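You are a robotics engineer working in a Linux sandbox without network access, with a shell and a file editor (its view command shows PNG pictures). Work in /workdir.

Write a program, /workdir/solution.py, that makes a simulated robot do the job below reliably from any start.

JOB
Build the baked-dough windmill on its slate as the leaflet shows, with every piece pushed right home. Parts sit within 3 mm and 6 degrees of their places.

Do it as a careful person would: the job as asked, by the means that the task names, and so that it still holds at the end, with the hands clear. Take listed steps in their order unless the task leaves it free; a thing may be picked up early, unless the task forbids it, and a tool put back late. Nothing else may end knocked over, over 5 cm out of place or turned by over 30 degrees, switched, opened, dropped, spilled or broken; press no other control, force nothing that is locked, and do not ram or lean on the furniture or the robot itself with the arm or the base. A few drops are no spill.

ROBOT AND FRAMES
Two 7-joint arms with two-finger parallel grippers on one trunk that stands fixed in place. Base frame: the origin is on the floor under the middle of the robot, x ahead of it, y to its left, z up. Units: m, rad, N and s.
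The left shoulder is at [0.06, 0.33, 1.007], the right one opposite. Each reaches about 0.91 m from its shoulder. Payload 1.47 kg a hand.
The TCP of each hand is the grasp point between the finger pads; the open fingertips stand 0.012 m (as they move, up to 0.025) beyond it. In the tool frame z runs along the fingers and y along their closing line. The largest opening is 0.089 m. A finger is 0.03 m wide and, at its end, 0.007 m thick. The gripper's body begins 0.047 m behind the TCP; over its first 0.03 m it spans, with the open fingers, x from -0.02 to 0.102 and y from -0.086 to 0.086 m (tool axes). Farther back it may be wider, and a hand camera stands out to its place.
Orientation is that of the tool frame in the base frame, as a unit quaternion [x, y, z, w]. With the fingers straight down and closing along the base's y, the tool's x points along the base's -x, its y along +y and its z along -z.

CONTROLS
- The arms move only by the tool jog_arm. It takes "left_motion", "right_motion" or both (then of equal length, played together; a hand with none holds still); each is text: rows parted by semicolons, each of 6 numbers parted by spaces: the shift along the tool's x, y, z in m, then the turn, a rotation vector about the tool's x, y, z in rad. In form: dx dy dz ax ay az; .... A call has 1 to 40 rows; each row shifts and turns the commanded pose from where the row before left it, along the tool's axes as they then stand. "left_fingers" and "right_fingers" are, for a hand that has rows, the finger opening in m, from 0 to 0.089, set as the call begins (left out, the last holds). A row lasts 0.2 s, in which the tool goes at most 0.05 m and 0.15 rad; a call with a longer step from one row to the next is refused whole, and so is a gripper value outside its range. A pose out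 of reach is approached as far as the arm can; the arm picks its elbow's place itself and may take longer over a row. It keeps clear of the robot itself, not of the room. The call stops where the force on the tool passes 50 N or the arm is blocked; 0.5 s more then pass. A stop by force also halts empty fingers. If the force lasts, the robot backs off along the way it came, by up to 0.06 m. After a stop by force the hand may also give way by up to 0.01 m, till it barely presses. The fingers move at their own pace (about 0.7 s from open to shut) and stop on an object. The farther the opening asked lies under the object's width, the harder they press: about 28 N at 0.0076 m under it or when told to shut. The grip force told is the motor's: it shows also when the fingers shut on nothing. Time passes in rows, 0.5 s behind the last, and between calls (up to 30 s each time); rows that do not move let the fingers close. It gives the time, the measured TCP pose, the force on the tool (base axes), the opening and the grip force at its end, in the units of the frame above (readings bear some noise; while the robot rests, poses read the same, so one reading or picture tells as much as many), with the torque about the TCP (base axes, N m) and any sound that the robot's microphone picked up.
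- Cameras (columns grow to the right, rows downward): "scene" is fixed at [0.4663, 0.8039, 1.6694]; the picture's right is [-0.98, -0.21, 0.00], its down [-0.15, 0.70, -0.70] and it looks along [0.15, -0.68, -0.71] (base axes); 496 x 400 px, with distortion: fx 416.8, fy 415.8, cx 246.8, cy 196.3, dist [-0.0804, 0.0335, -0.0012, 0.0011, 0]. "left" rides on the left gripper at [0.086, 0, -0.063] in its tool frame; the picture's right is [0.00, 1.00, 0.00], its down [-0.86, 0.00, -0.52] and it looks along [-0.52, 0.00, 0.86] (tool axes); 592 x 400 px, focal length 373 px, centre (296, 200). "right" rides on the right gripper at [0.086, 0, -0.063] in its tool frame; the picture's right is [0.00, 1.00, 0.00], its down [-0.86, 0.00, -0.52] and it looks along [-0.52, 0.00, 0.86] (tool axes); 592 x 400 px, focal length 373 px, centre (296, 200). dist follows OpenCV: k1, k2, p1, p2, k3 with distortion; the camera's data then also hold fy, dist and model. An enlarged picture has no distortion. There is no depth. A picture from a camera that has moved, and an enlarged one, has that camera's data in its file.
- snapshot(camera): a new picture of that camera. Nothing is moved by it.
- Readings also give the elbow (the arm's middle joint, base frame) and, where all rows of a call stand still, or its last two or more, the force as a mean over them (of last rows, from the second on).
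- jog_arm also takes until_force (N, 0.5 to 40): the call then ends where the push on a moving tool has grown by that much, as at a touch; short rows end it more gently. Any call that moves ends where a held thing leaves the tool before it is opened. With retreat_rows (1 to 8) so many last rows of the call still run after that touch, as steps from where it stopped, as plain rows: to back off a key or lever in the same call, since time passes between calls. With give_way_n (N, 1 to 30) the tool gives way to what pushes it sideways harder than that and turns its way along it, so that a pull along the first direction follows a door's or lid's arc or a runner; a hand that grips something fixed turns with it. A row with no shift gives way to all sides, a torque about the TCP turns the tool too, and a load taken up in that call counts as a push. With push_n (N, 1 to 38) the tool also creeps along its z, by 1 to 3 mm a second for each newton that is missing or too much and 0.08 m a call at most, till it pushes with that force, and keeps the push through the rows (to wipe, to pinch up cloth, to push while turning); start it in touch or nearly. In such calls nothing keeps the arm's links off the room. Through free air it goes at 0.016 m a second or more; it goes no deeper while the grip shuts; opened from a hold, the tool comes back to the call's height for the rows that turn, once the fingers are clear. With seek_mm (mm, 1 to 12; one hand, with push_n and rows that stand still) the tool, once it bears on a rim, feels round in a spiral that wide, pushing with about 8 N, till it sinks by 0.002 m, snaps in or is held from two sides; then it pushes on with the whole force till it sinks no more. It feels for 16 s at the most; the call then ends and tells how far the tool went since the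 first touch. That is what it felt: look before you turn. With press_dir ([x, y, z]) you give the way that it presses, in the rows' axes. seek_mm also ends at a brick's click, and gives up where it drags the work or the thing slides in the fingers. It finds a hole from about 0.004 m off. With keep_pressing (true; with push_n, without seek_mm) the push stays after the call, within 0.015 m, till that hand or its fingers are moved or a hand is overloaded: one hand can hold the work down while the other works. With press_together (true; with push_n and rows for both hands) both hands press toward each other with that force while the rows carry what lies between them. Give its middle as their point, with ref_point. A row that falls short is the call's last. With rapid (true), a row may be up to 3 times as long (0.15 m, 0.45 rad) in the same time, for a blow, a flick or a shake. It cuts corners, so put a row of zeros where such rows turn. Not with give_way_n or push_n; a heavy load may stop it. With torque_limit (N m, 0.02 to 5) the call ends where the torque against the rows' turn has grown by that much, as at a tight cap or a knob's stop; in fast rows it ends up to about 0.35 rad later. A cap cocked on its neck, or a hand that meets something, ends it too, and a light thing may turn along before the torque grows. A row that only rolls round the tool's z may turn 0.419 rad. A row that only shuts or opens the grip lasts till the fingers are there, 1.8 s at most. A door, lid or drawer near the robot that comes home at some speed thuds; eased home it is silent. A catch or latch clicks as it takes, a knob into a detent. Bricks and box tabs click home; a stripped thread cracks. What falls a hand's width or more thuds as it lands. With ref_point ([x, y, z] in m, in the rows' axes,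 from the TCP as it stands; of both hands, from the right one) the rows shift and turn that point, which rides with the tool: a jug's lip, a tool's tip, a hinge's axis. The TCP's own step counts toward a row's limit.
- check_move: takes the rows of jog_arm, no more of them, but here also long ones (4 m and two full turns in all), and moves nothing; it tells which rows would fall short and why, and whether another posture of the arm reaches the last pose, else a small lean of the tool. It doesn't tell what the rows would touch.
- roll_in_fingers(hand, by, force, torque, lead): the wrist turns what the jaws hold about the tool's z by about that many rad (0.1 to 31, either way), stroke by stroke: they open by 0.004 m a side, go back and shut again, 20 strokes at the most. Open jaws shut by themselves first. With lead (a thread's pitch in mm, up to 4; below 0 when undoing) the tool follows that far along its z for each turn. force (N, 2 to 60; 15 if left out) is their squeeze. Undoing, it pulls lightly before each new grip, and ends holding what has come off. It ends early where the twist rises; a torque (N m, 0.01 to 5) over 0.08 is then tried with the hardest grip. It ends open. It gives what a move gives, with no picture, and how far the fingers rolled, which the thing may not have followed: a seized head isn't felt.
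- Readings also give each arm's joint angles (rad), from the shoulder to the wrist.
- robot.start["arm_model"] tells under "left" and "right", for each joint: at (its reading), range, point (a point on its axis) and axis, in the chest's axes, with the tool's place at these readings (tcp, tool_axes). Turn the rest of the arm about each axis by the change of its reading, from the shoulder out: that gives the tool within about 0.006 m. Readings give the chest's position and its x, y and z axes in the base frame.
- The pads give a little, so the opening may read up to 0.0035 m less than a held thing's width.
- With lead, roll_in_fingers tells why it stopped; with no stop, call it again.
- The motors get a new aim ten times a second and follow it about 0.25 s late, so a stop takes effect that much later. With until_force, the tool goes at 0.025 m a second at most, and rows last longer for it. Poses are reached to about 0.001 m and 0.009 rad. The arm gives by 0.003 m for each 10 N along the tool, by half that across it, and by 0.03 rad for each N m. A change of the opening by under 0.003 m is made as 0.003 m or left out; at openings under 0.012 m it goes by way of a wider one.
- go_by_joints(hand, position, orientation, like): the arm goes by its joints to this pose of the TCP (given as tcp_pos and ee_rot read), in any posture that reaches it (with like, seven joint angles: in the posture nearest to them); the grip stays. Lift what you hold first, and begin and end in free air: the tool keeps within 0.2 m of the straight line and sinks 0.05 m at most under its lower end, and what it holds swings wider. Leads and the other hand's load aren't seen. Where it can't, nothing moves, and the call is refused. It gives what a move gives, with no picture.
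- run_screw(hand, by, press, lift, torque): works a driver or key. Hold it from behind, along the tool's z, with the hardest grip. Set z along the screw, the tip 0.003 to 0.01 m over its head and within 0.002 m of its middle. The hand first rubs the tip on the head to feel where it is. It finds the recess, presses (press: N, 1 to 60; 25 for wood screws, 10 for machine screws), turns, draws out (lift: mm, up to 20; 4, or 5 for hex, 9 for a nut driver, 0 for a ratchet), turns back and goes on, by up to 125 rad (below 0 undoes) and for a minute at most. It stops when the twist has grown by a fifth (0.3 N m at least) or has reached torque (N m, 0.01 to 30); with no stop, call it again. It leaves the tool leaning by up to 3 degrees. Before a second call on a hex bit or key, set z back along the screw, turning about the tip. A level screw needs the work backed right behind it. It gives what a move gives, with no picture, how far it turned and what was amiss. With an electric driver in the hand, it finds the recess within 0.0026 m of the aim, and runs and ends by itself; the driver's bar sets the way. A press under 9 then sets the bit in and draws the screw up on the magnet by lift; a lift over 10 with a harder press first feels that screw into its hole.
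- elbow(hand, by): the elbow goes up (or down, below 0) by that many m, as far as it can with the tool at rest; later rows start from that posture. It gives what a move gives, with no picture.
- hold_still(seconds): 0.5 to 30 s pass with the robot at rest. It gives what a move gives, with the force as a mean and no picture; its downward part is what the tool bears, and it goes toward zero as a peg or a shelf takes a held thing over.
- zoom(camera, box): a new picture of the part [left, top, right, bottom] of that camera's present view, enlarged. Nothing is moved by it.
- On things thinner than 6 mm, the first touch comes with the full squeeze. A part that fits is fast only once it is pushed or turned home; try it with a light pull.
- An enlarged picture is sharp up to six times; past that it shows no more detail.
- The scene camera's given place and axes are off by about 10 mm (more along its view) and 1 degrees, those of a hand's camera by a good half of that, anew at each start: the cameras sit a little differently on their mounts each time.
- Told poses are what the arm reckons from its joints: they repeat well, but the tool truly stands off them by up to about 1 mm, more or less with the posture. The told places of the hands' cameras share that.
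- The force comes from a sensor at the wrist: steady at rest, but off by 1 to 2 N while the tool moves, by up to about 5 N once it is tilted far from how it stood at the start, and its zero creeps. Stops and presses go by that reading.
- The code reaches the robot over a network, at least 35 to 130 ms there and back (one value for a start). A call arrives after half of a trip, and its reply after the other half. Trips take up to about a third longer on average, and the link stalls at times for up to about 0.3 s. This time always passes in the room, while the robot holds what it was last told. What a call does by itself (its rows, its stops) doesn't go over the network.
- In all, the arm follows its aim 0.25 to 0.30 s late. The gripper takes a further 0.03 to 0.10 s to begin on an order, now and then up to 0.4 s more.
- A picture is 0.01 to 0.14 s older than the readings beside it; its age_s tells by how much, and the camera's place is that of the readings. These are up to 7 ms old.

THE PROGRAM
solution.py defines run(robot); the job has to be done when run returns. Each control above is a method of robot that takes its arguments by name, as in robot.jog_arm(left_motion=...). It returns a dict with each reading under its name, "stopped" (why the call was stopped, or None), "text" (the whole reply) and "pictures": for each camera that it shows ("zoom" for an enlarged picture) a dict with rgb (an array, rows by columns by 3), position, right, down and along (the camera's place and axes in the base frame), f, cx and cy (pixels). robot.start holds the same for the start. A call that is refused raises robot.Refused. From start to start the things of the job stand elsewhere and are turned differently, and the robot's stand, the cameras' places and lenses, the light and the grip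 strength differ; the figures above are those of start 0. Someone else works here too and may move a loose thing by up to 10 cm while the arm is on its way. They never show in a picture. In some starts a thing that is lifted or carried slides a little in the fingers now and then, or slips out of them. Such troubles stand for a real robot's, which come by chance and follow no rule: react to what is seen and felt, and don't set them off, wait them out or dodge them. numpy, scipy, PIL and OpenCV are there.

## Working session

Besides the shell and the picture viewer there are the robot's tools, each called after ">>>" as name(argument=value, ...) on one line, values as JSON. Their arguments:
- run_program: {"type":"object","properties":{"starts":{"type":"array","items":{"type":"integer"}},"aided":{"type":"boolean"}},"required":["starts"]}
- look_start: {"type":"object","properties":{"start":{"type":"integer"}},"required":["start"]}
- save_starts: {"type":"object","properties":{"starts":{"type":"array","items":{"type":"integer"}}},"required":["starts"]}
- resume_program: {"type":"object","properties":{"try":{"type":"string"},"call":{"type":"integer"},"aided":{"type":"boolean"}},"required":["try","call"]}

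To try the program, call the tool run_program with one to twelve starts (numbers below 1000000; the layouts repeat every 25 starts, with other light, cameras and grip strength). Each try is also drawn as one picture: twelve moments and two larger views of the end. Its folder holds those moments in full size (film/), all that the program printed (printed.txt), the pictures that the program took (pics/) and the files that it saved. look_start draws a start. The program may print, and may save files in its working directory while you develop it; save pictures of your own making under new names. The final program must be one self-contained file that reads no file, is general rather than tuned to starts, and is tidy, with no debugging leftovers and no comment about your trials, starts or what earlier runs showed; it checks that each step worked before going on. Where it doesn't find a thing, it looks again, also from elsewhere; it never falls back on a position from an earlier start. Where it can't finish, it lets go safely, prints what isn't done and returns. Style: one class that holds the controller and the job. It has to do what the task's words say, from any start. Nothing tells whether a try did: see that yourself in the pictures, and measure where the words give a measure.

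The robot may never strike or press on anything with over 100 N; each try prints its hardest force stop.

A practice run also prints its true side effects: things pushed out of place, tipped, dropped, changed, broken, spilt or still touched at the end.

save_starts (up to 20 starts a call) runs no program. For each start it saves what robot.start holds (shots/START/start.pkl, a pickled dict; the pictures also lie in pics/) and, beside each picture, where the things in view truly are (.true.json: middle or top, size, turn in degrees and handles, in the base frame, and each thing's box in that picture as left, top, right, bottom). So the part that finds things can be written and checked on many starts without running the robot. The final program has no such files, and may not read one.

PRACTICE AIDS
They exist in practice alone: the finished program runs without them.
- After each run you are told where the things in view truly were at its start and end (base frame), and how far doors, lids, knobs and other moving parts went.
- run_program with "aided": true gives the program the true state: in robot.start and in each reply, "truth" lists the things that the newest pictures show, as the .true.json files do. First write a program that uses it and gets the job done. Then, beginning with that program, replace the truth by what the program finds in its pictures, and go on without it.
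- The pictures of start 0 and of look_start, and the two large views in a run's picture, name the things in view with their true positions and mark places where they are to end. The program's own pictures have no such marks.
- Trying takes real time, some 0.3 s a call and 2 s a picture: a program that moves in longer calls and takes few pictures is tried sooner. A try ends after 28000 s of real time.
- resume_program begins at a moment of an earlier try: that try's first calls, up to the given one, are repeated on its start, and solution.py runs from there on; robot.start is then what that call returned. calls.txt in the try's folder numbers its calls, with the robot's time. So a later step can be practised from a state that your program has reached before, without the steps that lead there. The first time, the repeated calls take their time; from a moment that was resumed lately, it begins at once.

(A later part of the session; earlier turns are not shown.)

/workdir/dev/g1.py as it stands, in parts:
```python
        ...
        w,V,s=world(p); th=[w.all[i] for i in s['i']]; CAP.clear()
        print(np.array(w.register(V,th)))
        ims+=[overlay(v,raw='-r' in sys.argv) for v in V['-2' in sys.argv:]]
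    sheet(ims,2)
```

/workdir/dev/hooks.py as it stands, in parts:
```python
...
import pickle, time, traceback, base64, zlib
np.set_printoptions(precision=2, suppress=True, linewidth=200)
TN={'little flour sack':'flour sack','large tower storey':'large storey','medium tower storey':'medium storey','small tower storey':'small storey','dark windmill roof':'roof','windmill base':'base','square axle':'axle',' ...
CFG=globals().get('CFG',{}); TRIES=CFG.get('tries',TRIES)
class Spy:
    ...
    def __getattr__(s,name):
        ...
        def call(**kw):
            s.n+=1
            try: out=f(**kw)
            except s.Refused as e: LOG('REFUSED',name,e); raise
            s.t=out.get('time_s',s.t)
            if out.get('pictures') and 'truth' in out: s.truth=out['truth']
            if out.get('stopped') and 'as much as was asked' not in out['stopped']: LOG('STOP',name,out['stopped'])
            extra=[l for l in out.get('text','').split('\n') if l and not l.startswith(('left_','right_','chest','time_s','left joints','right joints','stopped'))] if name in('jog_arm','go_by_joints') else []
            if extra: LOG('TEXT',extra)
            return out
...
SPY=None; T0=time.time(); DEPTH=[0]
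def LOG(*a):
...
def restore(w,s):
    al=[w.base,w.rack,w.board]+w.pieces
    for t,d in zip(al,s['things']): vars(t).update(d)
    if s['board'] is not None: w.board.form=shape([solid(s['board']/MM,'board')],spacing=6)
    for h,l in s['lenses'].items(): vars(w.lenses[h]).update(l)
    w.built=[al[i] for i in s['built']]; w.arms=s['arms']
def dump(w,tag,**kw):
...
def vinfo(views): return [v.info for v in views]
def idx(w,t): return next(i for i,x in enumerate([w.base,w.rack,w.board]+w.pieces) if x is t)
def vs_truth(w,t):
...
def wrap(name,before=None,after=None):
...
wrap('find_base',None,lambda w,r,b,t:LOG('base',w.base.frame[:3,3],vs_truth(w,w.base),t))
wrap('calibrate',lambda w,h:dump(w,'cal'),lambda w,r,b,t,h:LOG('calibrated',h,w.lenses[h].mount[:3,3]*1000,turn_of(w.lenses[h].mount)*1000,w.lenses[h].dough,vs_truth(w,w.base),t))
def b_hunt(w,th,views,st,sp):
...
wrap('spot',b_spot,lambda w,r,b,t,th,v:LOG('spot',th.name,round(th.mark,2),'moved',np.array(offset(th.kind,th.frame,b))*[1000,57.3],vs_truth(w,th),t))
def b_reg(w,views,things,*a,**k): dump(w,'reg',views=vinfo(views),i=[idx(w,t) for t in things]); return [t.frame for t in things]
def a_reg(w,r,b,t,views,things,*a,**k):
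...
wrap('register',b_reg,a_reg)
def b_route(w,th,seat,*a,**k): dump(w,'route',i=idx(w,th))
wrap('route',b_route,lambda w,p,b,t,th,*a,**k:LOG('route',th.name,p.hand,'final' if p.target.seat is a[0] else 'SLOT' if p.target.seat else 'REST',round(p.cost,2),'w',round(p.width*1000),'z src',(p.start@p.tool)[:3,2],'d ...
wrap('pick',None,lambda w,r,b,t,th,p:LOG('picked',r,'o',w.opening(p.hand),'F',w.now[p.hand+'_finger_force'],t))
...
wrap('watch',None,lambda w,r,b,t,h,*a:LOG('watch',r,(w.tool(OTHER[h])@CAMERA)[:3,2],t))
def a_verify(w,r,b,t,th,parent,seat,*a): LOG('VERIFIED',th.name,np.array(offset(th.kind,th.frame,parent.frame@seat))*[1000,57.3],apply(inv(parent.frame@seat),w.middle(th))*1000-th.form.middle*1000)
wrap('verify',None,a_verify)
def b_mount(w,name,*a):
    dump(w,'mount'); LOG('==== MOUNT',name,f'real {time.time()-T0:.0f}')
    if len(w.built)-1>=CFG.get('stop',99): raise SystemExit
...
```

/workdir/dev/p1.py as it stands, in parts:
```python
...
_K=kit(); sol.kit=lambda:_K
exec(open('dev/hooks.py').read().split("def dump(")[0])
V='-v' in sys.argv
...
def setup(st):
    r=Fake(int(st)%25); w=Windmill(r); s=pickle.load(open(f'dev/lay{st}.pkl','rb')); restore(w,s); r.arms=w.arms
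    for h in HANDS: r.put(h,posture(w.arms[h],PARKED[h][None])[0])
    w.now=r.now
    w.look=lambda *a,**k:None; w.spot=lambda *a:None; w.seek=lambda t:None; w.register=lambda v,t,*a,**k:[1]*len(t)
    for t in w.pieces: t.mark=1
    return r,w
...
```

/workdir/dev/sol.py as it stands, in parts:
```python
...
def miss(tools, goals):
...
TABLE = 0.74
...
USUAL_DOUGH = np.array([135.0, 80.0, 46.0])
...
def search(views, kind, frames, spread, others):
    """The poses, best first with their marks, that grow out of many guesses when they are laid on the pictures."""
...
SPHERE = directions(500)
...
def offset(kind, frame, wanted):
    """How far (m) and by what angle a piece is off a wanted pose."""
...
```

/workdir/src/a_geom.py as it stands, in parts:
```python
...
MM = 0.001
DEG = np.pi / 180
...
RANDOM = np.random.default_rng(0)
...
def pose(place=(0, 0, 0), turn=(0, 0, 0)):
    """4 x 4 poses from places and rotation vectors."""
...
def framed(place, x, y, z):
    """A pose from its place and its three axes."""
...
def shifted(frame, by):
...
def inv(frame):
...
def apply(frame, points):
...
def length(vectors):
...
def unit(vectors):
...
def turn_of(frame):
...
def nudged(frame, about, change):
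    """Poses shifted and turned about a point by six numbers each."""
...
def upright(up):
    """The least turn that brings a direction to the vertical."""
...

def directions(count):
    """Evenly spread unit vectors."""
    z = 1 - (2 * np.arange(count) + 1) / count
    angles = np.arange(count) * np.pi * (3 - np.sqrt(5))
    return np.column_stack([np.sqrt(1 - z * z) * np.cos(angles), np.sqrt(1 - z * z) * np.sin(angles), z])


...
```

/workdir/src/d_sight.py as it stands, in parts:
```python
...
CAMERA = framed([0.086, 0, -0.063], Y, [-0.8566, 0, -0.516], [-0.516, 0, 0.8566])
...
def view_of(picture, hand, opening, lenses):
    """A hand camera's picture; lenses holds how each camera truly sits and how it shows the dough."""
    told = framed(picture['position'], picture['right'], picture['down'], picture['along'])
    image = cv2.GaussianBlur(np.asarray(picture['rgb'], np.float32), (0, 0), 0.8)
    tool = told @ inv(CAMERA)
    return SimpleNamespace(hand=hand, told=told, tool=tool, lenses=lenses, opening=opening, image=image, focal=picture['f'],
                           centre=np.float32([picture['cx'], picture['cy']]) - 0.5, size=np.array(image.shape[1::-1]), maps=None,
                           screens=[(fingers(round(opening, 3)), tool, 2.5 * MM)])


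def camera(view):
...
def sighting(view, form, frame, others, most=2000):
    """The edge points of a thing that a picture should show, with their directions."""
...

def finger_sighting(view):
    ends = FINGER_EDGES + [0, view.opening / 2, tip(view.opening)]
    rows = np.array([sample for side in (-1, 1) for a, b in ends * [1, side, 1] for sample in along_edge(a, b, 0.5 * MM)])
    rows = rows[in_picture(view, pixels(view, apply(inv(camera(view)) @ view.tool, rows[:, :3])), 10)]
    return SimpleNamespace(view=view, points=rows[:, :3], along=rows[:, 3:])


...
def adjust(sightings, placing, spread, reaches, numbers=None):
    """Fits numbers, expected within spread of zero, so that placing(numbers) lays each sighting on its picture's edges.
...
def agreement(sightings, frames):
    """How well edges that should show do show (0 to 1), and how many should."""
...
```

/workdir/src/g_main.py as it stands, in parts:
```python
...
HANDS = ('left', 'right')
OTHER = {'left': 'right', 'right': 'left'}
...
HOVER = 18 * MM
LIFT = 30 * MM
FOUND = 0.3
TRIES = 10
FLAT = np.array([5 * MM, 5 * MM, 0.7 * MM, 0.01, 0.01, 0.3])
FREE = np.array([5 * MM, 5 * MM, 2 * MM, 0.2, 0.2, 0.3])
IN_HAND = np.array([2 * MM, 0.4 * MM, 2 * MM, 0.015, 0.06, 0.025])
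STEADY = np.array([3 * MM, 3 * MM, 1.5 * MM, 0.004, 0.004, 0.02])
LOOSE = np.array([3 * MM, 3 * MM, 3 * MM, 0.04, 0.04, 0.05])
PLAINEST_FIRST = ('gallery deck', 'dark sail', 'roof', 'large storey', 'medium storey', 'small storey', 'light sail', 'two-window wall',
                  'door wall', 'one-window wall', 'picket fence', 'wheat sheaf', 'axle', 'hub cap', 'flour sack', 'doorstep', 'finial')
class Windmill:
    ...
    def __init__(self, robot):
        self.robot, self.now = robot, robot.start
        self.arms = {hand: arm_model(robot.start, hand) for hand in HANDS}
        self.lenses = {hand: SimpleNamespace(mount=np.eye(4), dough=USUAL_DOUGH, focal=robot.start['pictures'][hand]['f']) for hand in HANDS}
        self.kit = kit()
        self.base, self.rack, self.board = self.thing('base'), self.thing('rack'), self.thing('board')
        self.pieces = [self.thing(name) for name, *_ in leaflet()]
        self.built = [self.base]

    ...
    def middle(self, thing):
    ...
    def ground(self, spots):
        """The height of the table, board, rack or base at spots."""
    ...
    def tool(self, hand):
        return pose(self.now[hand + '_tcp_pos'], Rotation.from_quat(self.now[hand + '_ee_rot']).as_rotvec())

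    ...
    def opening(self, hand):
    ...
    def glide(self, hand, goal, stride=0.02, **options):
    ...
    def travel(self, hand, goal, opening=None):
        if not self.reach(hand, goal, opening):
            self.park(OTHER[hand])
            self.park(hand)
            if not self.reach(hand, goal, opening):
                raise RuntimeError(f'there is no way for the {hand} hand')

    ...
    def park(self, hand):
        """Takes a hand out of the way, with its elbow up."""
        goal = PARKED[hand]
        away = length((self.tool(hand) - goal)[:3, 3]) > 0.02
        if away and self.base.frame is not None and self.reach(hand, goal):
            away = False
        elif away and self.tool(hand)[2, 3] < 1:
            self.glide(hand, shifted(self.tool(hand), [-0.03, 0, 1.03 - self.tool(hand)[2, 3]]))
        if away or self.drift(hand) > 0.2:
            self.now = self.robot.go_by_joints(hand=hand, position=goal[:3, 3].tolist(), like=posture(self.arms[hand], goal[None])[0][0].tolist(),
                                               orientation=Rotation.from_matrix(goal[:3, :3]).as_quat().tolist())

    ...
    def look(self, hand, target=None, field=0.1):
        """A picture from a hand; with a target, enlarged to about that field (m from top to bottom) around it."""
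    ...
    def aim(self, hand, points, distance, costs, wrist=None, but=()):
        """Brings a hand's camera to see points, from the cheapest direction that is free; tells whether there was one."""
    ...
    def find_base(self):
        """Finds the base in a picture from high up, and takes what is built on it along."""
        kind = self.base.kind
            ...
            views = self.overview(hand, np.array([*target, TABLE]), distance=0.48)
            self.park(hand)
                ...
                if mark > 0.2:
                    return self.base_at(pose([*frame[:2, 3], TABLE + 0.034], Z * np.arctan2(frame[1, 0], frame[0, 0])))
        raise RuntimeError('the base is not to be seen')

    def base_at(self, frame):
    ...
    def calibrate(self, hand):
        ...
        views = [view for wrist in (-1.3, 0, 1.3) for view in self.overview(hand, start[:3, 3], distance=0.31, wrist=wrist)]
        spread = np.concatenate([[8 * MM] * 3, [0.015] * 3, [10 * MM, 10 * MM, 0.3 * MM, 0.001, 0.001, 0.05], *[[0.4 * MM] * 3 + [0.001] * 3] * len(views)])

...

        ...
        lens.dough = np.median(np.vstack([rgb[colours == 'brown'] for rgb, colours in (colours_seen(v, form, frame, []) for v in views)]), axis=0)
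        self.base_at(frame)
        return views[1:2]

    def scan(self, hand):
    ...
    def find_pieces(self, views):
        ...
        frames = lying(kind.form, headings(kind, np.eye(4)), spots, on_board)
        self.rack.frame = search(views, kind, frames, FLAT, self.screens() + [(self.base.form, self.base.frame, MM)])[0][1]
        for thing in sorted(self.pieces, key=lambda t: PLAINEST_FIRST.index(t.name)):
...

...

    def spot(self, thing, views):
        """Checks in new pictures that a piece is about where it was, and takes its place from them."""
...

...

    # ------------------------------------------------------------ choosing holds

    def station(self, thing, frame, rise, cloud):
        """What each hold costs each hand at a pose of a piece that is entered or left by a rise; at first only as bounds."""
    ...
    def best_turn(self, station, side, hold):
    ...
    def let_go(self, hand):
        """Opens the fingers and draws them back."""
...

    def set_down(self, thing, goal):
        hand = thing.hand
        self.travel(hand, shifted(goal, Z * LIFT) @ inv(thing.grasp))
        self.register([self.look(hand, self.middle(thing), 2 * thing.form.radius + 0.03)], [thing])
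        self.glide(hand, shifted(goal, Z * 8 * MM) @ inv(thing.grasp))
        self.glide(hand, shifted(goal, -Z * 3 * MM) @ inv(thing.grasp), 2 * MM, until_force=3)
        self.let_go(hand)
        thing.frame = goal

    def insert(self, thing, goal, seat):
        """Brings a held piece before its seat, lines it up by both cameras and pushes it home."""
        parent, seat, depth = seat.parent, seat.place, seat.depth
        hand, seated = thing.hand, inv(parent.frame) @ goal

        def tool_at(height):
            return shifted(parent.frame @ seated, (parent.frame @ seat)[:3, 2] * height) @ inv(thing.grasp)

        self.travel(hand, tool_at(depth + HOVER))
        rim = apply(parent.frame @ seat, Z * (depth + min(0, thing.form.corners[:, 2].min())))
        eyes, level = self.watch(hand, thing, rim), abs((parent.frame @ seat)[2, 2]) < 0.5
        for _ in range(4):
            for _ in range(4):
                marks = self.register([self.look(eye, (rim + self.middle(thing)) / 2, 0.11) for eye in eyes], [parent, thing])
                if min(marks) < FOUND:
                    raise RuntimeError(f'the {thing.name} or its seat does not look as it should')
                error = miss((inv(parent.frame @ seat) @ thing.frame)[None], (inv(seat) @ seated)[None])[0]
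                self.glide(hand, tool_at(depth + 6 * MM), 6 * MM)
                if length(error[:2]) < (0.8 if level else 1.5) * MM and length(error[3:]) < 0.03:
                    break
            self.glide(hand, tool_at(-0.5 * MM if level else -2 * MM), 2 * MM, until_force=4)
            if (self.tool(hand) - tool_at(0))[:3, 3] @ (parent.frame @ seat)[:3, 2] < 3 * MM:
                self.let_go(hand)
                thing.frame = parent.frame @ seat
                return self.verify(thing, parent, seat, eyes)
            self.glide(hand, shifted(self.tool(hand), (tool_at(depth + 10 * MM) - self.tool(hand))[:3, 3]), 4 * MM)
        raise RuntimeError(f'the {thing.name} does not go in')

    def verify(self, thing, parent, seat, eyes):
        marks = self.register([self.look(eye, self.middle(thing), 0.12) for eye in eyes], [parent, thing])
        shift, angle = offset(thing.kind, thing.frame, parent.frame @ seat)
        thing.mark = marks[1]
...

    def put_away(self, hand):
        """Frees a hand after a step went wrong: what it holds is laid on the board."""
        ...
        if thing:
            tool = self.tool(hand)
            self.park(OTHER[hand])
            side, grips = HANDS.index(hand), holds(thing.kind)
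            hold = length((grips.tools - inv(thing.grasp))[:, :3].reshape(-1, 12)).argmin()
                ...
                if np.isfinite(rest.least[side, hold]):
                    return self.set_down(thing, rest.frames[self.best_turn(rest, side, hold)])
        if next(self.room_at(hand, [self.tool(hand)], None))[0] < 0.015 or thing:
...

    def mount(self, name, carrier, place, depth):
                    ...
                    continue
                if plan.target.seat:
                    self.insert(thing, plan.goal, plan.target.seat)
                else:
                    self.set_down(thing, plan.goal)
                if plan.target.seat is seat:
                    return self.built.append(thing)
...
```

View /workdir/dev/v.png

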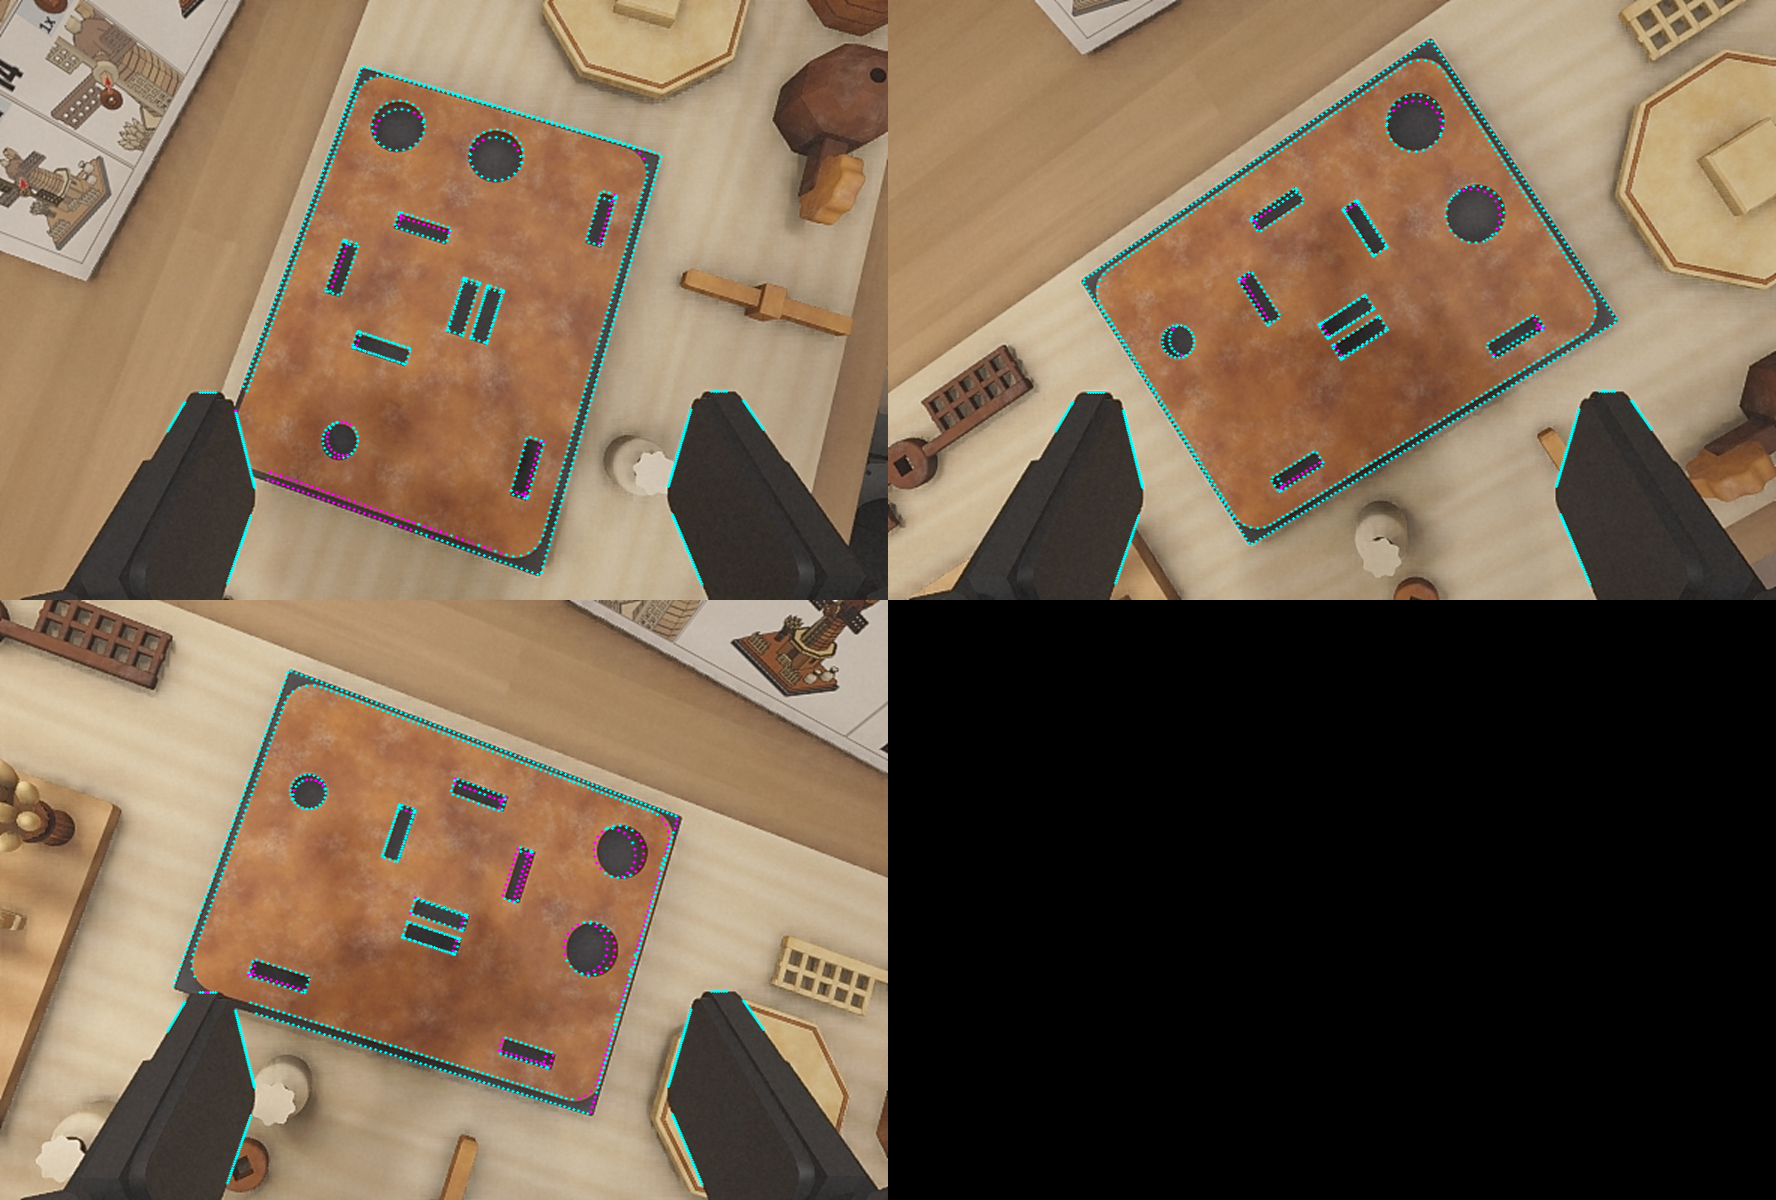

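```bash
cd /workdir
python - <<'EOF'
s=open('src/d_sight.py').read()
s=s.replace("""    told = framed(picture['position'], picture['right'], picture['down'], picture['along'])
""","""    told = framed(np.add(picture['position'], lenses[hand].shift), picture['right'], picture['down'], picture['along'])
""")
s=s.replace("lenses holds how each camera truly sits and how it shows the dough.","lenses holds how each hand and camera truly sit and how it shows the dough.")
open('src/d_sight.py','w').write(s)

s=open('src/g_main.py').read()
s=s.replace("SimpleNamespace(mount=np.eye(4), dough=USUAL_DOUGH, focal=robot.start['pictures'][hand]['f']) for hand in HANDS}",
"SimpleNamespace(mount=np.eye(4), shift=np.zeros(3), dough=USUAL_DOUGH, focal=robot.start['pictures'][hand]['f'])\n                       for hand in HANDS}")
s=s.replace("return pose(self.now[hand + '_tcp_pos'], Rotation","return pose(self.now[hand + '_tcp_pos'] + self.lenses[hand].shift, Rotation")
s=s.replace("position=goal[:3, 3].tolist(), like","position=(goal[:3, 3] - self.lenses[hand].shift).tolist(),\n                                               like")
s=s.replace("""FLAT = np.array([5 * MM, 5 * MM, 0.7 * MM, 0.01, 0.01, 0.3])""","""FLAT = np.array([5 * MM, 5 * MM, 0.25 * MM, 0.003, 0.003, 0.3])""")
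s=s.replace("""IN_HAND = np.array([2 * MM, 0.4 * MM, 2 * MM, 0.015, 0.06, 0.025])
STEADY = np.array([3 * MM, 3 * MM, 1.5 * MM, 0.004, 0.004, 0.02])
LOOSE = np.array([3 * MM, 3 * MM, 3 * MM, 0.04, 0.04, 0.05])
""","""IN_HAND = np.array([1.5 * MM, 0.4 * MM, 1.5 * MM, 0.01, 0.025, 0.015])
MISTOLD = np.array([2.5 * MM, 2.5 * MM, 2 * MM, 0.004, 0.004, 0.007])
SEATED = np.array([MM, MM, 0.3 * MM, 0.003, 0.003, 0.02])
HUNG = np.array([1.5 * MM, 1.5 * MM, 1.5 * MM, 0.03, 0.03, 0.03])
LOOSE = np.array([3 * MM, 3 * MM, 3 * MM, 0.04, 0.04, 0.05])
""")
# calibrate
s=s.replace("[10 * MM, 10 * MM, 0.3 * MM, 0.001, 0.001, 0.05], *[[0.4 * MM] * 3 + [0.001] * 3] * len(views)])","[10 * MM, 10 * MM, 2 * MM, 0.002, 0.002, 0.05], *[[0.5 * MM] * 3 + [0.001] * 3] * len(views)])")
s=s.replace("""        self.base_at(frame)
        return views[1:2]
""","""        if hand == HANDS[0]:
            self.base_at(levelled(frame, start[2, 3]))
        lens.shift = (self.base.frame - frame)[:3, 3]
        views[1].told = shifted(views[1].told, lens.shift)
        return views[1:2]
""")
s=s.replace("return self.base_at(pose([*frame[:2, 3], TABLE + 0.034], Z * np.arctan2(frame[1, 0], frame[0, 0])))","return self.base_at(levelled(frame, TABLE + 0.034))")
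s=s.replace("""        self.rack.frame = search(views, kind, frames, FLAT, self.screens() + [(self.base.form, self.base.frame, MM)])[0][1]""",
"""        self.rack.frame = levelled(search(views, kind, frames, FLAT, self.screens() + [(self.base.form, self.base.frame, MM)])[0][1], TABLE + 0.026)""")
old=s[s.index("    def spot(self"):s.index("    # ------------------------------------------------------------ choosing holds")]
new='''    def settled(self, thing):
        """The pose in which a piece rests flat or stands in a hole, if it nearly does; else None."""
        kind, frame = thing.kind, thing.frame
        ups = (np.array([np.eye(4), *kind.stances])[:, None] @ kind.alike)[..., 2, :3].reshape(-1, 3) @ frame[:3, :3].T
        up = ups[ups[:, 2].argmax()]
        frame = nudged(frame, self.middle(thing), np.append(np.zeros(3), turn_of(upright(up))))
        feet = apply(frame, kind.form.feet)
        lifts = [(self.ground(feet[:, :2]) - feet[:, 2]).max()]
        if kind.sunk is not None and frame[2, 2] > 0.999:
            lifts.append(self.ground(frame[:2, 3]) - kind.sunk * MM - frame[2, 3])
        lift = min(lifts, key=abs)
        return shifted(frame, Z * lift) if up[2] > np.cos(6 * DEG) and abs(lift) < 4 * MM else None

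    def spot(self, thing, views):
        """Checks in new pictures that a piece is about where it was, and takes its place from them."""
        settled = self.settled(thing)
        start, spread = (thing.frame, FREE * [0.5, 0.5, 0.2, 0.2, 0.2, 0.3]) if settled is None else (settled, FLAT * [0.7, 0.7, 1, 1, 1, 0.4])
        guesses = nudged(start, self.middle(thing), RANDOM.normal(size=(2000, 6)) * spread)
        thing.mark, frame = search(views, thing.kind, guesses, spread, self.screens(thing))[0]
        if thing.mark < FOUND:
            raise RuntimeError(f'the {thing.name} is not where it was')
        thing.frame = frame

    def register(self, views, about, things, leeways, sweep=8):
        """Fits the mill, and things that each have some leeway, to pictures from one hand and then from the other.

        Gives how the mill seems moved to the first hand, the things' poses, and marks for the mill and for each thing.
        """
        mill = [t for t in self.built if not any(t is thing for thing in things)]
        pivots, sizes, spread = [], [], [MISTOLD, 1.3 * MISTOLD]
        for thing, leeway in zip(things, leeways):
            pivots.append(framed(self.middle(thing), *self.tool(thing.hand)[:3, :3].T) if thing.hand else pose(self.middle(thing)))
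            squash = min(1, self.opening(thing.hand) / thing.width) if thing.hand else 1
            sizes.append(np.array([squash ** -0.3, squash, squash ** -0.3, 1]))
            spread += [leeway, 0.006 + (1 - squash) * np.array([0.15, 0.3])]
        spread = np.concatenate(spread)

        def placed(numbers, sized=True):
            moved = nudged(np.eye(4), about, numbers[:6])
            return [moved] + [(pivot if thing.hand else moved @ pivot) @ pose(row[:3], row[3:6])
                              @ (np.diag(size + [row[6], row[7], row[6], 0]) if sized else np.eye(4)) @ inv(pivot) @ thing.frame
                              for thing, row, pivot, size in zip(things, numbers[12:].reshape(-1, 8), pivots, sizes)]

        def cameras(numbers):
            return [camera(view) if view.hand == views[0].hand else nudged(camera(view), about, numbers[6:12]) for view in views]

        def placing(numbers):
            backs = inv(np.array(cameras(numbers)))
            return [back @ frame for frame in placed(numbers) for back in backs]

        numbers = np.zeros(len(spread))
        for reaches, together in (((28, 6), True), ((sweep, 6, 4), False), ((3, 2, 2), False)):
            moved, *frames = placed(numbers)
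            posed = [(t, moved @ t.frame) for t in mill] + list(zip(things, placed(numbers, False)[1:]))
            rest = self.screens(*self.built, *things)
            seen = [[] for _ in range(1 + len(things))]
            for view, eye in zip(views, cameras(numbers)):
                back = camera(view) @ inv(eye)
                screens = [(form, frame if form is view.screens[0][0] else back @ frame, margin) for form, frame, margin in view.screens + rest]
                sights = [sighting(view, t.form, back @ frame, screens + [(u.form, back @ f, -0.7 * MM if u is self.base else 0.5 * MM) for u, f in posed if u is not t])
                          for t, frame in posed]
                joined = [i for i, (t, _) in enumerate(posed) if i < len(mill) or (together and not t.hand)]
                seen[0].append(merged(view, [(sights[i], posed[i][0].frame) for i in joined]))
                for i in range(len(mill), len(posed)):
                    seen[1 + i - len(mill)].append(merged(view, []) if i in joined else sights[i])
            numbers, _ = adjust(sum(seen, []), placing, spread, reaches, numbers)
        shown = np.array(placing(numbers)).reshape(-1, len(views), 4, 4)
        moved, *frames = placed(numbers, False)
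        return moved, frames, [agreement(sights, frames)[0] for sights, frames in zip(seen, shown)]

    def watch(self, hand, thing, rim):
        """Sets the other hand to see a held piece and a place, about along the closing line; gives the hands that see them."""
        skin = apply(thing.frame, thing.form.skin)
        lead = skin[np.argsort(length(skin - rim))[:len(skin) // 3]].mean(axis=0)
        points = [*(rim + 0.008 * SPHERE[::50] * [1, 1, 0] + [0, 0, 2 * MM]), *(lead + 0.008 * SPHERE[::50])]
        own = unit(rim - (self.tool(hand) @ CAMERA)[:3, 3])
        costs = 4 * np.maximum(0.8 - np.abs(SPHERE @ self.tool(hand)[:3, 1]), 0) + 2 * (SPHERE @ own) ** 2 + 2 * (SPHERE[:, 2] + 0.5) ** 2
        return [hand, OTHER[hand]] if self.aim(OTHER[hand], points, 0.33, costs, but=[thing]) else [hand]

'''
s=s.replace(old,new)
old=s[s.index("    def set_down(self"):s.index("    def put_away(self")]
new='''    def set_down(self, thing, goal):
        hand = thing.hand
        self.travel(hand, shifted(goal, Z * LIFT) @ inv(thing.grasp))
        self.glide(hand, shifted(goal, Z * 8 * MM) @ inv(thing.grasp))
        self.glide(hand, shifted(goal, -Z * 4 * MM) @ inv(thing.grasp), 2 * MM, until_force=3)
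        self.let_go(hand)
        thing.frame = goal

    def sight(self, eyes, thing, seat, rim):
        """Where a seat is, and how a piece lies in the hand, as the cameras show it."""
        parent, hand = seat.parent, thing.hand
        views = [self.look(eye, (rim + self.middle(thing)) / 2, 0.12) for eye in eyes]
        things, leeways = [thing], [IN_HAND]
        if parent is not self.base:
            things, leeways = [thing, parent], [IN_HAND, SEATED if parent.frame[2, 2] > 0.5 else HUNG]
        moved, frames, marks = self.register(views, rim, things, leeways)
        if min(marks) < FOUND:
            raise RuntimeError(f'the {thing.name} or its seat does not look as it should')
        return moved, (moved @ parent.frame if parent is self.base else frames[1]) @ seat.place, inv(self.tool(hand)) @ frames[0]

    def insert(self, thing, goal, seat):
        """Brings a held piece before its seat, lines it up by both cameras and pushes it home."""
        hand, depth, ideal = thing.hand, seat.depth, seat.parent.frame @ seat.place
        level, foot = abs(ideal[2, 2]) < 0.5, min(0, thing.form.corners[:, 2].min())
        moved, found, grasp = np.eye(4), ideal, thing.grasp

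        def tool_at(height, aside=(0, 0)):
            wanted = moved @ goal
            return shifted(wanted, apply(found, [*aside, height]) - (moved @ ideal)[:3, 3]) @ inv(grasp)

        self.travel(hand, tool_at(depth + HOVER))
        rim = apply(ideal, Z * (depth + foot))
        eyes = self.watch(hand, thing, rim)
        for aside in 0.7 * MM * np.array([(0, 0), (0, 0), (1, 0), (-1, 0), (0, 1), (0, -1)]):
            for _ in range(3):
                moved, found, grasp = self.sight(eyes, thing, seat, rim)
                error = miss((inv(found) @ self.tool(hand) @ grasp)[None], (inv(found) @ tool_at(0) @ grasp)[None])[0]
                self.glide(hand, tool_at(depth + 6 * MM, aside), 6 * MM)
                if length(error[:2]) < (0.8 if level else 1.5) * MM and length(error[3:]) < 0.02:
                    break
            self.glide(hand, tool_at(-0.5 * MM if level else -3 * MM, aside), 2 * MM, until_force=7 if seat.parent is self.base else 4)
            if (self.tool(hand) - tool_at(0))[:3, 3] @ found[:3, 2] < 3 * MM:
                self.let_go(hand)
                thing.frame = ideal
                return self.verify(thing, eyes)
            self.glide(hand, shifted(self.tool(hand), (tool_at(depth + 10 * MM) - self.tool(hand))[:3, 3]), 4 * MM)
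        raise RuntimeError(f'the {thing.name} does not go in')

    def verify(self, thing, eyes):
        """Checks that a piece that was let go is where it should be."""
        views = [self.look(eye, self.middle(thing), 0.12) for eye in eyes]
        fits = [self.register(views, self.middle(thing), [thing], [LOOSE], sweep) for sweep in (8, 28)]
        moved, (frame,), (_, thing.mark) = max(fits, key=lambda fit: fit[2][1])
        shift, angle = offset(thing.kind, inv(moved) @ frame, thing.frame)
        if thing.mark < FOUND or shift > 2.5 * MM or angle > 5 * DEG:
            thing.frame = inv(moved) @ frame
            raise RuntimeError(f'the {thing.name} does not sit right')

    def place(self, thing, goal, station):
        if station.seat:
            self.insert(thing, goal, station.seat)
        else:
            self.set_down(thing, goal)

'''
s=s.replace(old,new)
s=s.replace("return self.set_down(thing, rest.frames[self.best_turn(rest, side, hold)])","return self.place(thing, rest.frames[self.best_turn(rest, side, hold)], rest)")
s=s.replace("""                if plan.target.seat:
                    self.insert(thing, plan.goal, plan.target.seat)
                else:
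                    self.set_down(thing, plan.goal)
""","""                self.place(thing, plan.goal, plan.target)
""")
s=s.replace("""            tool = self.tool(hand)
            self.park(OTHER[hand])
            side""","""            self.park(OTHER[hand])
            side""")
open('src/g_main.py','w').write(s)

s=open('src/a_geom.py').read()
s=s.replace('''def directions(count):''','''def levelled(frame, height):
    """A pose set upright at a height."""
    return pose([*frame[:2, 3], height], Z * np.arctan2(frame[1, 0], frame[0, 0]))


def directions(count):''')
open('src/a_geom.py','w').write(s)
s=open('src/d_sight.py').read()
s=s.replace('''def finger_sighting(view):''','''def merged(view, sightings):
    """One sighting in the room's frame from several, each with its thing's pose."""
    return SimpleNamespace(view=view, points=np.vstack([np.zeros((0, 3))] + [apply(frame, seen.points) for seen, frame in sightings]),
                           along=np.vstack([np.zeros((0, 3))] + [seen.along @ frame[:3, :3].T for seen, frame in sightings]))


def finger_sighting(view):''')
open('src/d_sight.py','w').write(s)

s=open('dev/hooks.py').read()
old=s[s.index("def b_reg("):s.index("def b_route(")]
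new='''def b_reg(w,views,about,things,leeways,*a): dump(w,'reg',views=vinfo(views),i=[idx(w,t) for t in things],args=(about,leeways,*a))
def a_reg(w,r,b,t,views,about,things,*a):
    moved,frames,marks=r; o=f'reg{len(views)} mill {marks[0]:.2f} {(apply(moved,about)-about)*1000}{np.degrees(turn_of(moved))}'
    for th,f,m in zip(things,frames,marks[1:]):
        g=f if th.hand else inv(moved)@f; R=w.tool(th.hand)[:3,:3] if th.hand else np.eye(3)
        o+=f' | {th.name} {m:.2f} {(apply(g,th.form.middle)-w.middle(th))@R*1000}{np.degrees(turn_of(g@inv(th.frame)))@R} '+vs_truth(w,SimpleNamespace(**dict(vars(th),frame=inv(moved)@f)))
    LOG(o)
wrap('register',b_reg,a_reg)
'''
s=s.replace(old,new)
s=s[:s.index("def a_verify(")]+"wrap('verify',None,lambda w,r,b,t,th,*a:LOG('VERIFIED',th.name))\n"+s[s.index("def b_mount("):]
s=s.replace("""    return f"truth-err {(w.middle(t)-x['centre'])*1000} yaw {np.degrees(np.arctan2(t.frame[1,0],t.frame[0,0])):.1f}/{x['yaw']} tilt {np.degrees(np.arccos(np.clip(t.frame[2,2],-1,1))):.1f}/{x['tilt']}\"""",
"""    bt=[y for y in SPY.truth if y['name']=='windmill base']; d=w.middle(w.base)-bt[0]['centre'] if bt and t is not w.base else 0
    return f"err {(w.middle(t)-x['centre']-d)*1000} y{np.degrees(np.arctan2(t.frame[1,0],t.frame[0,0])):.1f}/{x['yaw']:.0f} t{np.degrees(np.arccos(np.clip(t.frame[2,2],-1,1))):.1f}/{x['tilt']}\"""")
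s=s.replace("np.set_printoptions(precision=2,","np.set_printoptions(precision=1,")
s=s.replace("""            if out.get('stopped') and 'as much as was asked' not in out['stopped']: LOG('STOP',name,out['stopped'])""",
"""            h='left' if 'left_motion' in kw else 'right'
            if out.get('stopped') or 'until_force' in kw: LOG('STOP' if out.get('stopped') else 'free',(out['stopped'] or '')[:CFG.get('cut',0)] if 'as much as was asked' in (out['stopped'] or '') else out['stopped'] or '',np.array(out[h+'_tcp_pos'])*1000,'F',out[h+'_force'],'M',out[h+'_moment'])""")
s=s.replace("turn_of(w.lenses[h].mount)*1000,w.lenses[h].dough,","turn_of(w.lenses[h].mount)*1000,w.lenses[h].shift*1000,")
s=s.replace("'z src',(p.start@p.tool)[:3,2],'dst',(p.goal@p.tool)[:3,2],t))","'z src',(p.start@p.tool)[:3,2].round(2).tolist(),'dst',(p.goal@p.tool)[:3,2].round(2).tolist(),t))")
s=s.replace("    for h,l in s['lenses'].items(): vars(w.lenses[h]).update(l)","    for h,l in s['lenses'].items(): vars(w.lenses[h]).update(l)")
open('dev/hooks.py','w').write(s)

s=open('dev/g1.py').read()
s=s.replace("        print(np.array(w.register(V,th)))\n","""        about,lee,*more=s['args'] if 'args' in s else (w.middle(th[-1]),[IN_HAND if th[-1].hand else LOOSE])
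        if 'args' not in s: th=th[-1:]
        SPY.truth=s['truth']; a_reg(w,w.register(V,about,th,lee,*more),0,0,V,about,th)
""")
s=s.replace("CAP=[]\n","""CAP=[]
H=open('dev/hooks.py').read(); SPY=SimpleNamespace(truth=[]); LOG=print
exec(H[H.index('def vs_truth'):H.index('def wrap(')]); exec(H[H.index('def a_reg'):H.index("wrap('register'")])
""")
open('dev/g1.py','w').write(s)
s=open('dev/p1.py').read()
s=s.replace("w.register=lambda v,t,*a,**k:[1]*len(t)","w.register=lambda v,about,t,*a,**k:(np.eye(4),[x.frame for x in t],[1]*(1+len(t)))")
open('dev/p1.py','w').write(s)
EOF
./build.sh; python dev/c1.py 'runs/01[78]_start1[0]*' | cut -c1-170 | head -8;  python dev/g1.py runs/018_start1/s00{52,75,97}_reg.pkl runs/018_start1/s0{102,136,142}_reg.pkl runs/018_start100/s0{053,098}_reg.pkl runs/018_start105/s0053_reg.pkl  runs/018_start1/s0{061,121}_reg.pkl
```

```text
017_start100 l [0.76, -0.08] base-only [-3.9  4.  -3.2] [6.1 1.8 0.1] final [-4.1  6.1 -6.6] [10.   3.1  1.9] err [ 1.7 -2.4  0. ]
017_start100 r [0.76, -0.08] base-only [ -4.4   4.  -11.6] [0.2 8.9 0.8] final [ -4.7   4.3 -11.7] [1.4 9.8 2.4] err [ 1.2 -2.2  1.7]
017_start103 l [0.76, 0.02] base-only [ 2.4 -0.2 -0.5] [-0.2 -7.5  0.4] final [ 2.6  0.1 -1.2] [ 0.6 -7.5 -0.8] err [ 1.  -0.5  0. ]
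017_start103 r [0.76, 0.02] base-only [ -2.2   3.1 -15.1] [ 5.4  4.8 -3.5] final [ -1.6   2.2 -13.2] [ 4.6  3.5 -9.6] err [ 0.9 -0.4  0.5]
017_start105 l [0.66, -0.03] base-only [ -3.8  -0.6 -10. ] [-0.9 -5.8 -2.3] final [-3.7 -1.3 -9.8] [-2.1 -6.1 -2.7] err [ 0.3 -0.2  0. ]
017_start105 r [0.66, -0.03] base-only [ 1.1  0.5 -1.4] [ 8.2  0.2 -0.3] final [ 0.9  0.  -1.2] [ 6.9 -0.  -0.9] err [ 0.4 -0.1 -0.2]
017_start106 l [0.66, 0.02] base-only [-3.  -0.1  5.5] [-0.5 10.6 -1.9] final [-3.7 -0.1  5.8] [-0.6 12.9 -5.4] err [-0.7 -1.2  0. ]
017_start106 r [0.66, 0.02] base-only [-0.7  1.6 -9.4] [ 1.3  2.5 -0.1] final [-1.   1.3 -9.1] [1.  3.3 4.6] err [-0.7 -1.2  0.1]
reg2 mill 0.76 [-1.9  2.  -0.4][0.1 0.1 0.3] | two-window wall 0.54 [-0.  -0.3  2. ][-0.1  2.   0.1] err [0.3 0.1 0.6] y-90.7/-91 t1.8/1
reg2 mill 0.70 [0.2 0.5 0.2][-0.1 -0.2  0.1] | door wall 0.59 [ 1.2  0.3 -5.8][ 0.5  0.5 -0.2] err [-0.1  0.1  1. ] y90.5/90 t0.8/1
reg2 mill 0.63 [-0.4  0.2 -0.7][-0.1  0.1  0.1] | one-window wall 0.60 [ 0.1 -0.2  0.1][-0.1  0.1  0.2] err [ 0.6 -0.8  0.7] y-179.9/-180 t0.4/1
reg2 mill 0.63 [0.  0.5 0. ][-0.1  0.1  0.1] | one-window wall 0.60 [ 0.1 -0.1  0.3][ 0.1  0.6 -0.2] err [ 0.  -0.5  0.8] y-179.8/-179 t0.8/2
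reg2 mill 0.58 [-0.1 -0.2  0.4][-0.1 -0.1 -0.1] | one-window wall 0.62 [-1.  -0.8 -5.7][0.2 0.1 1.1] err [-0.5  0.2  1.9] y179.2/180 t0.7/1
reg2 mill 0.57 [ 0.  -0.2  0.4][ 0.1 -0.1 -0.1] | one-window wall 0.60 [ 0.6  0.3 -0.5][-0.1  0.5 -0.5] err [2.8 0.1 1.9] y-178.8/-179 t0.7/1
reg2 mill 0.84 [ 0.7 -1.2  1.9][-0.2 -0.3 -0. ] | two-window wall 0.64 [-3.8  0.3  2.1][-0.2  0.5 -0. ] err [ 0.2  0.3 -0.3] y-90.2/90 t0.6/0
reg2 mill 0.73 [ 0.1 -2.9 -0.4][ 0.2 -0.  -0.1] | door wall 0.66 [-2.1 -0.2  1.2][-0.2  0.3 -0.4] err [-1.   3.1 -0.8] y-90.0/90 t0.8/1
reg2 mill 0.76 [ 2.6  0.5 -0.2][ 0.1  0.1 -0.1] | two-window wall 0.55 [ 1.9  0.5 -0.2][ 0.   2.1 -0.2] err [-0.8  3.4 -1.8] y-90.1/90 t1.9/1
reg2 mill 0.77 [-0.1 -0.1 -0.1][ 0. -0. -0.] | two-window wall 0.58 [0.1 0.  0.2][-0.2 -0.  -0.1] err [-0.3  0.2  0.4] y-89.9/-90 t0.2/0
reg2 mill 0.56 [-0.2  0.1 -0. ][-0.1  0.   0. ] | one-window wall 0.74 [-0.4 -0.5 -0.5][-0.3  0.   0.8] err [-0.5 -0.2 -0. ] y1.0/-179 t0.3/0
```

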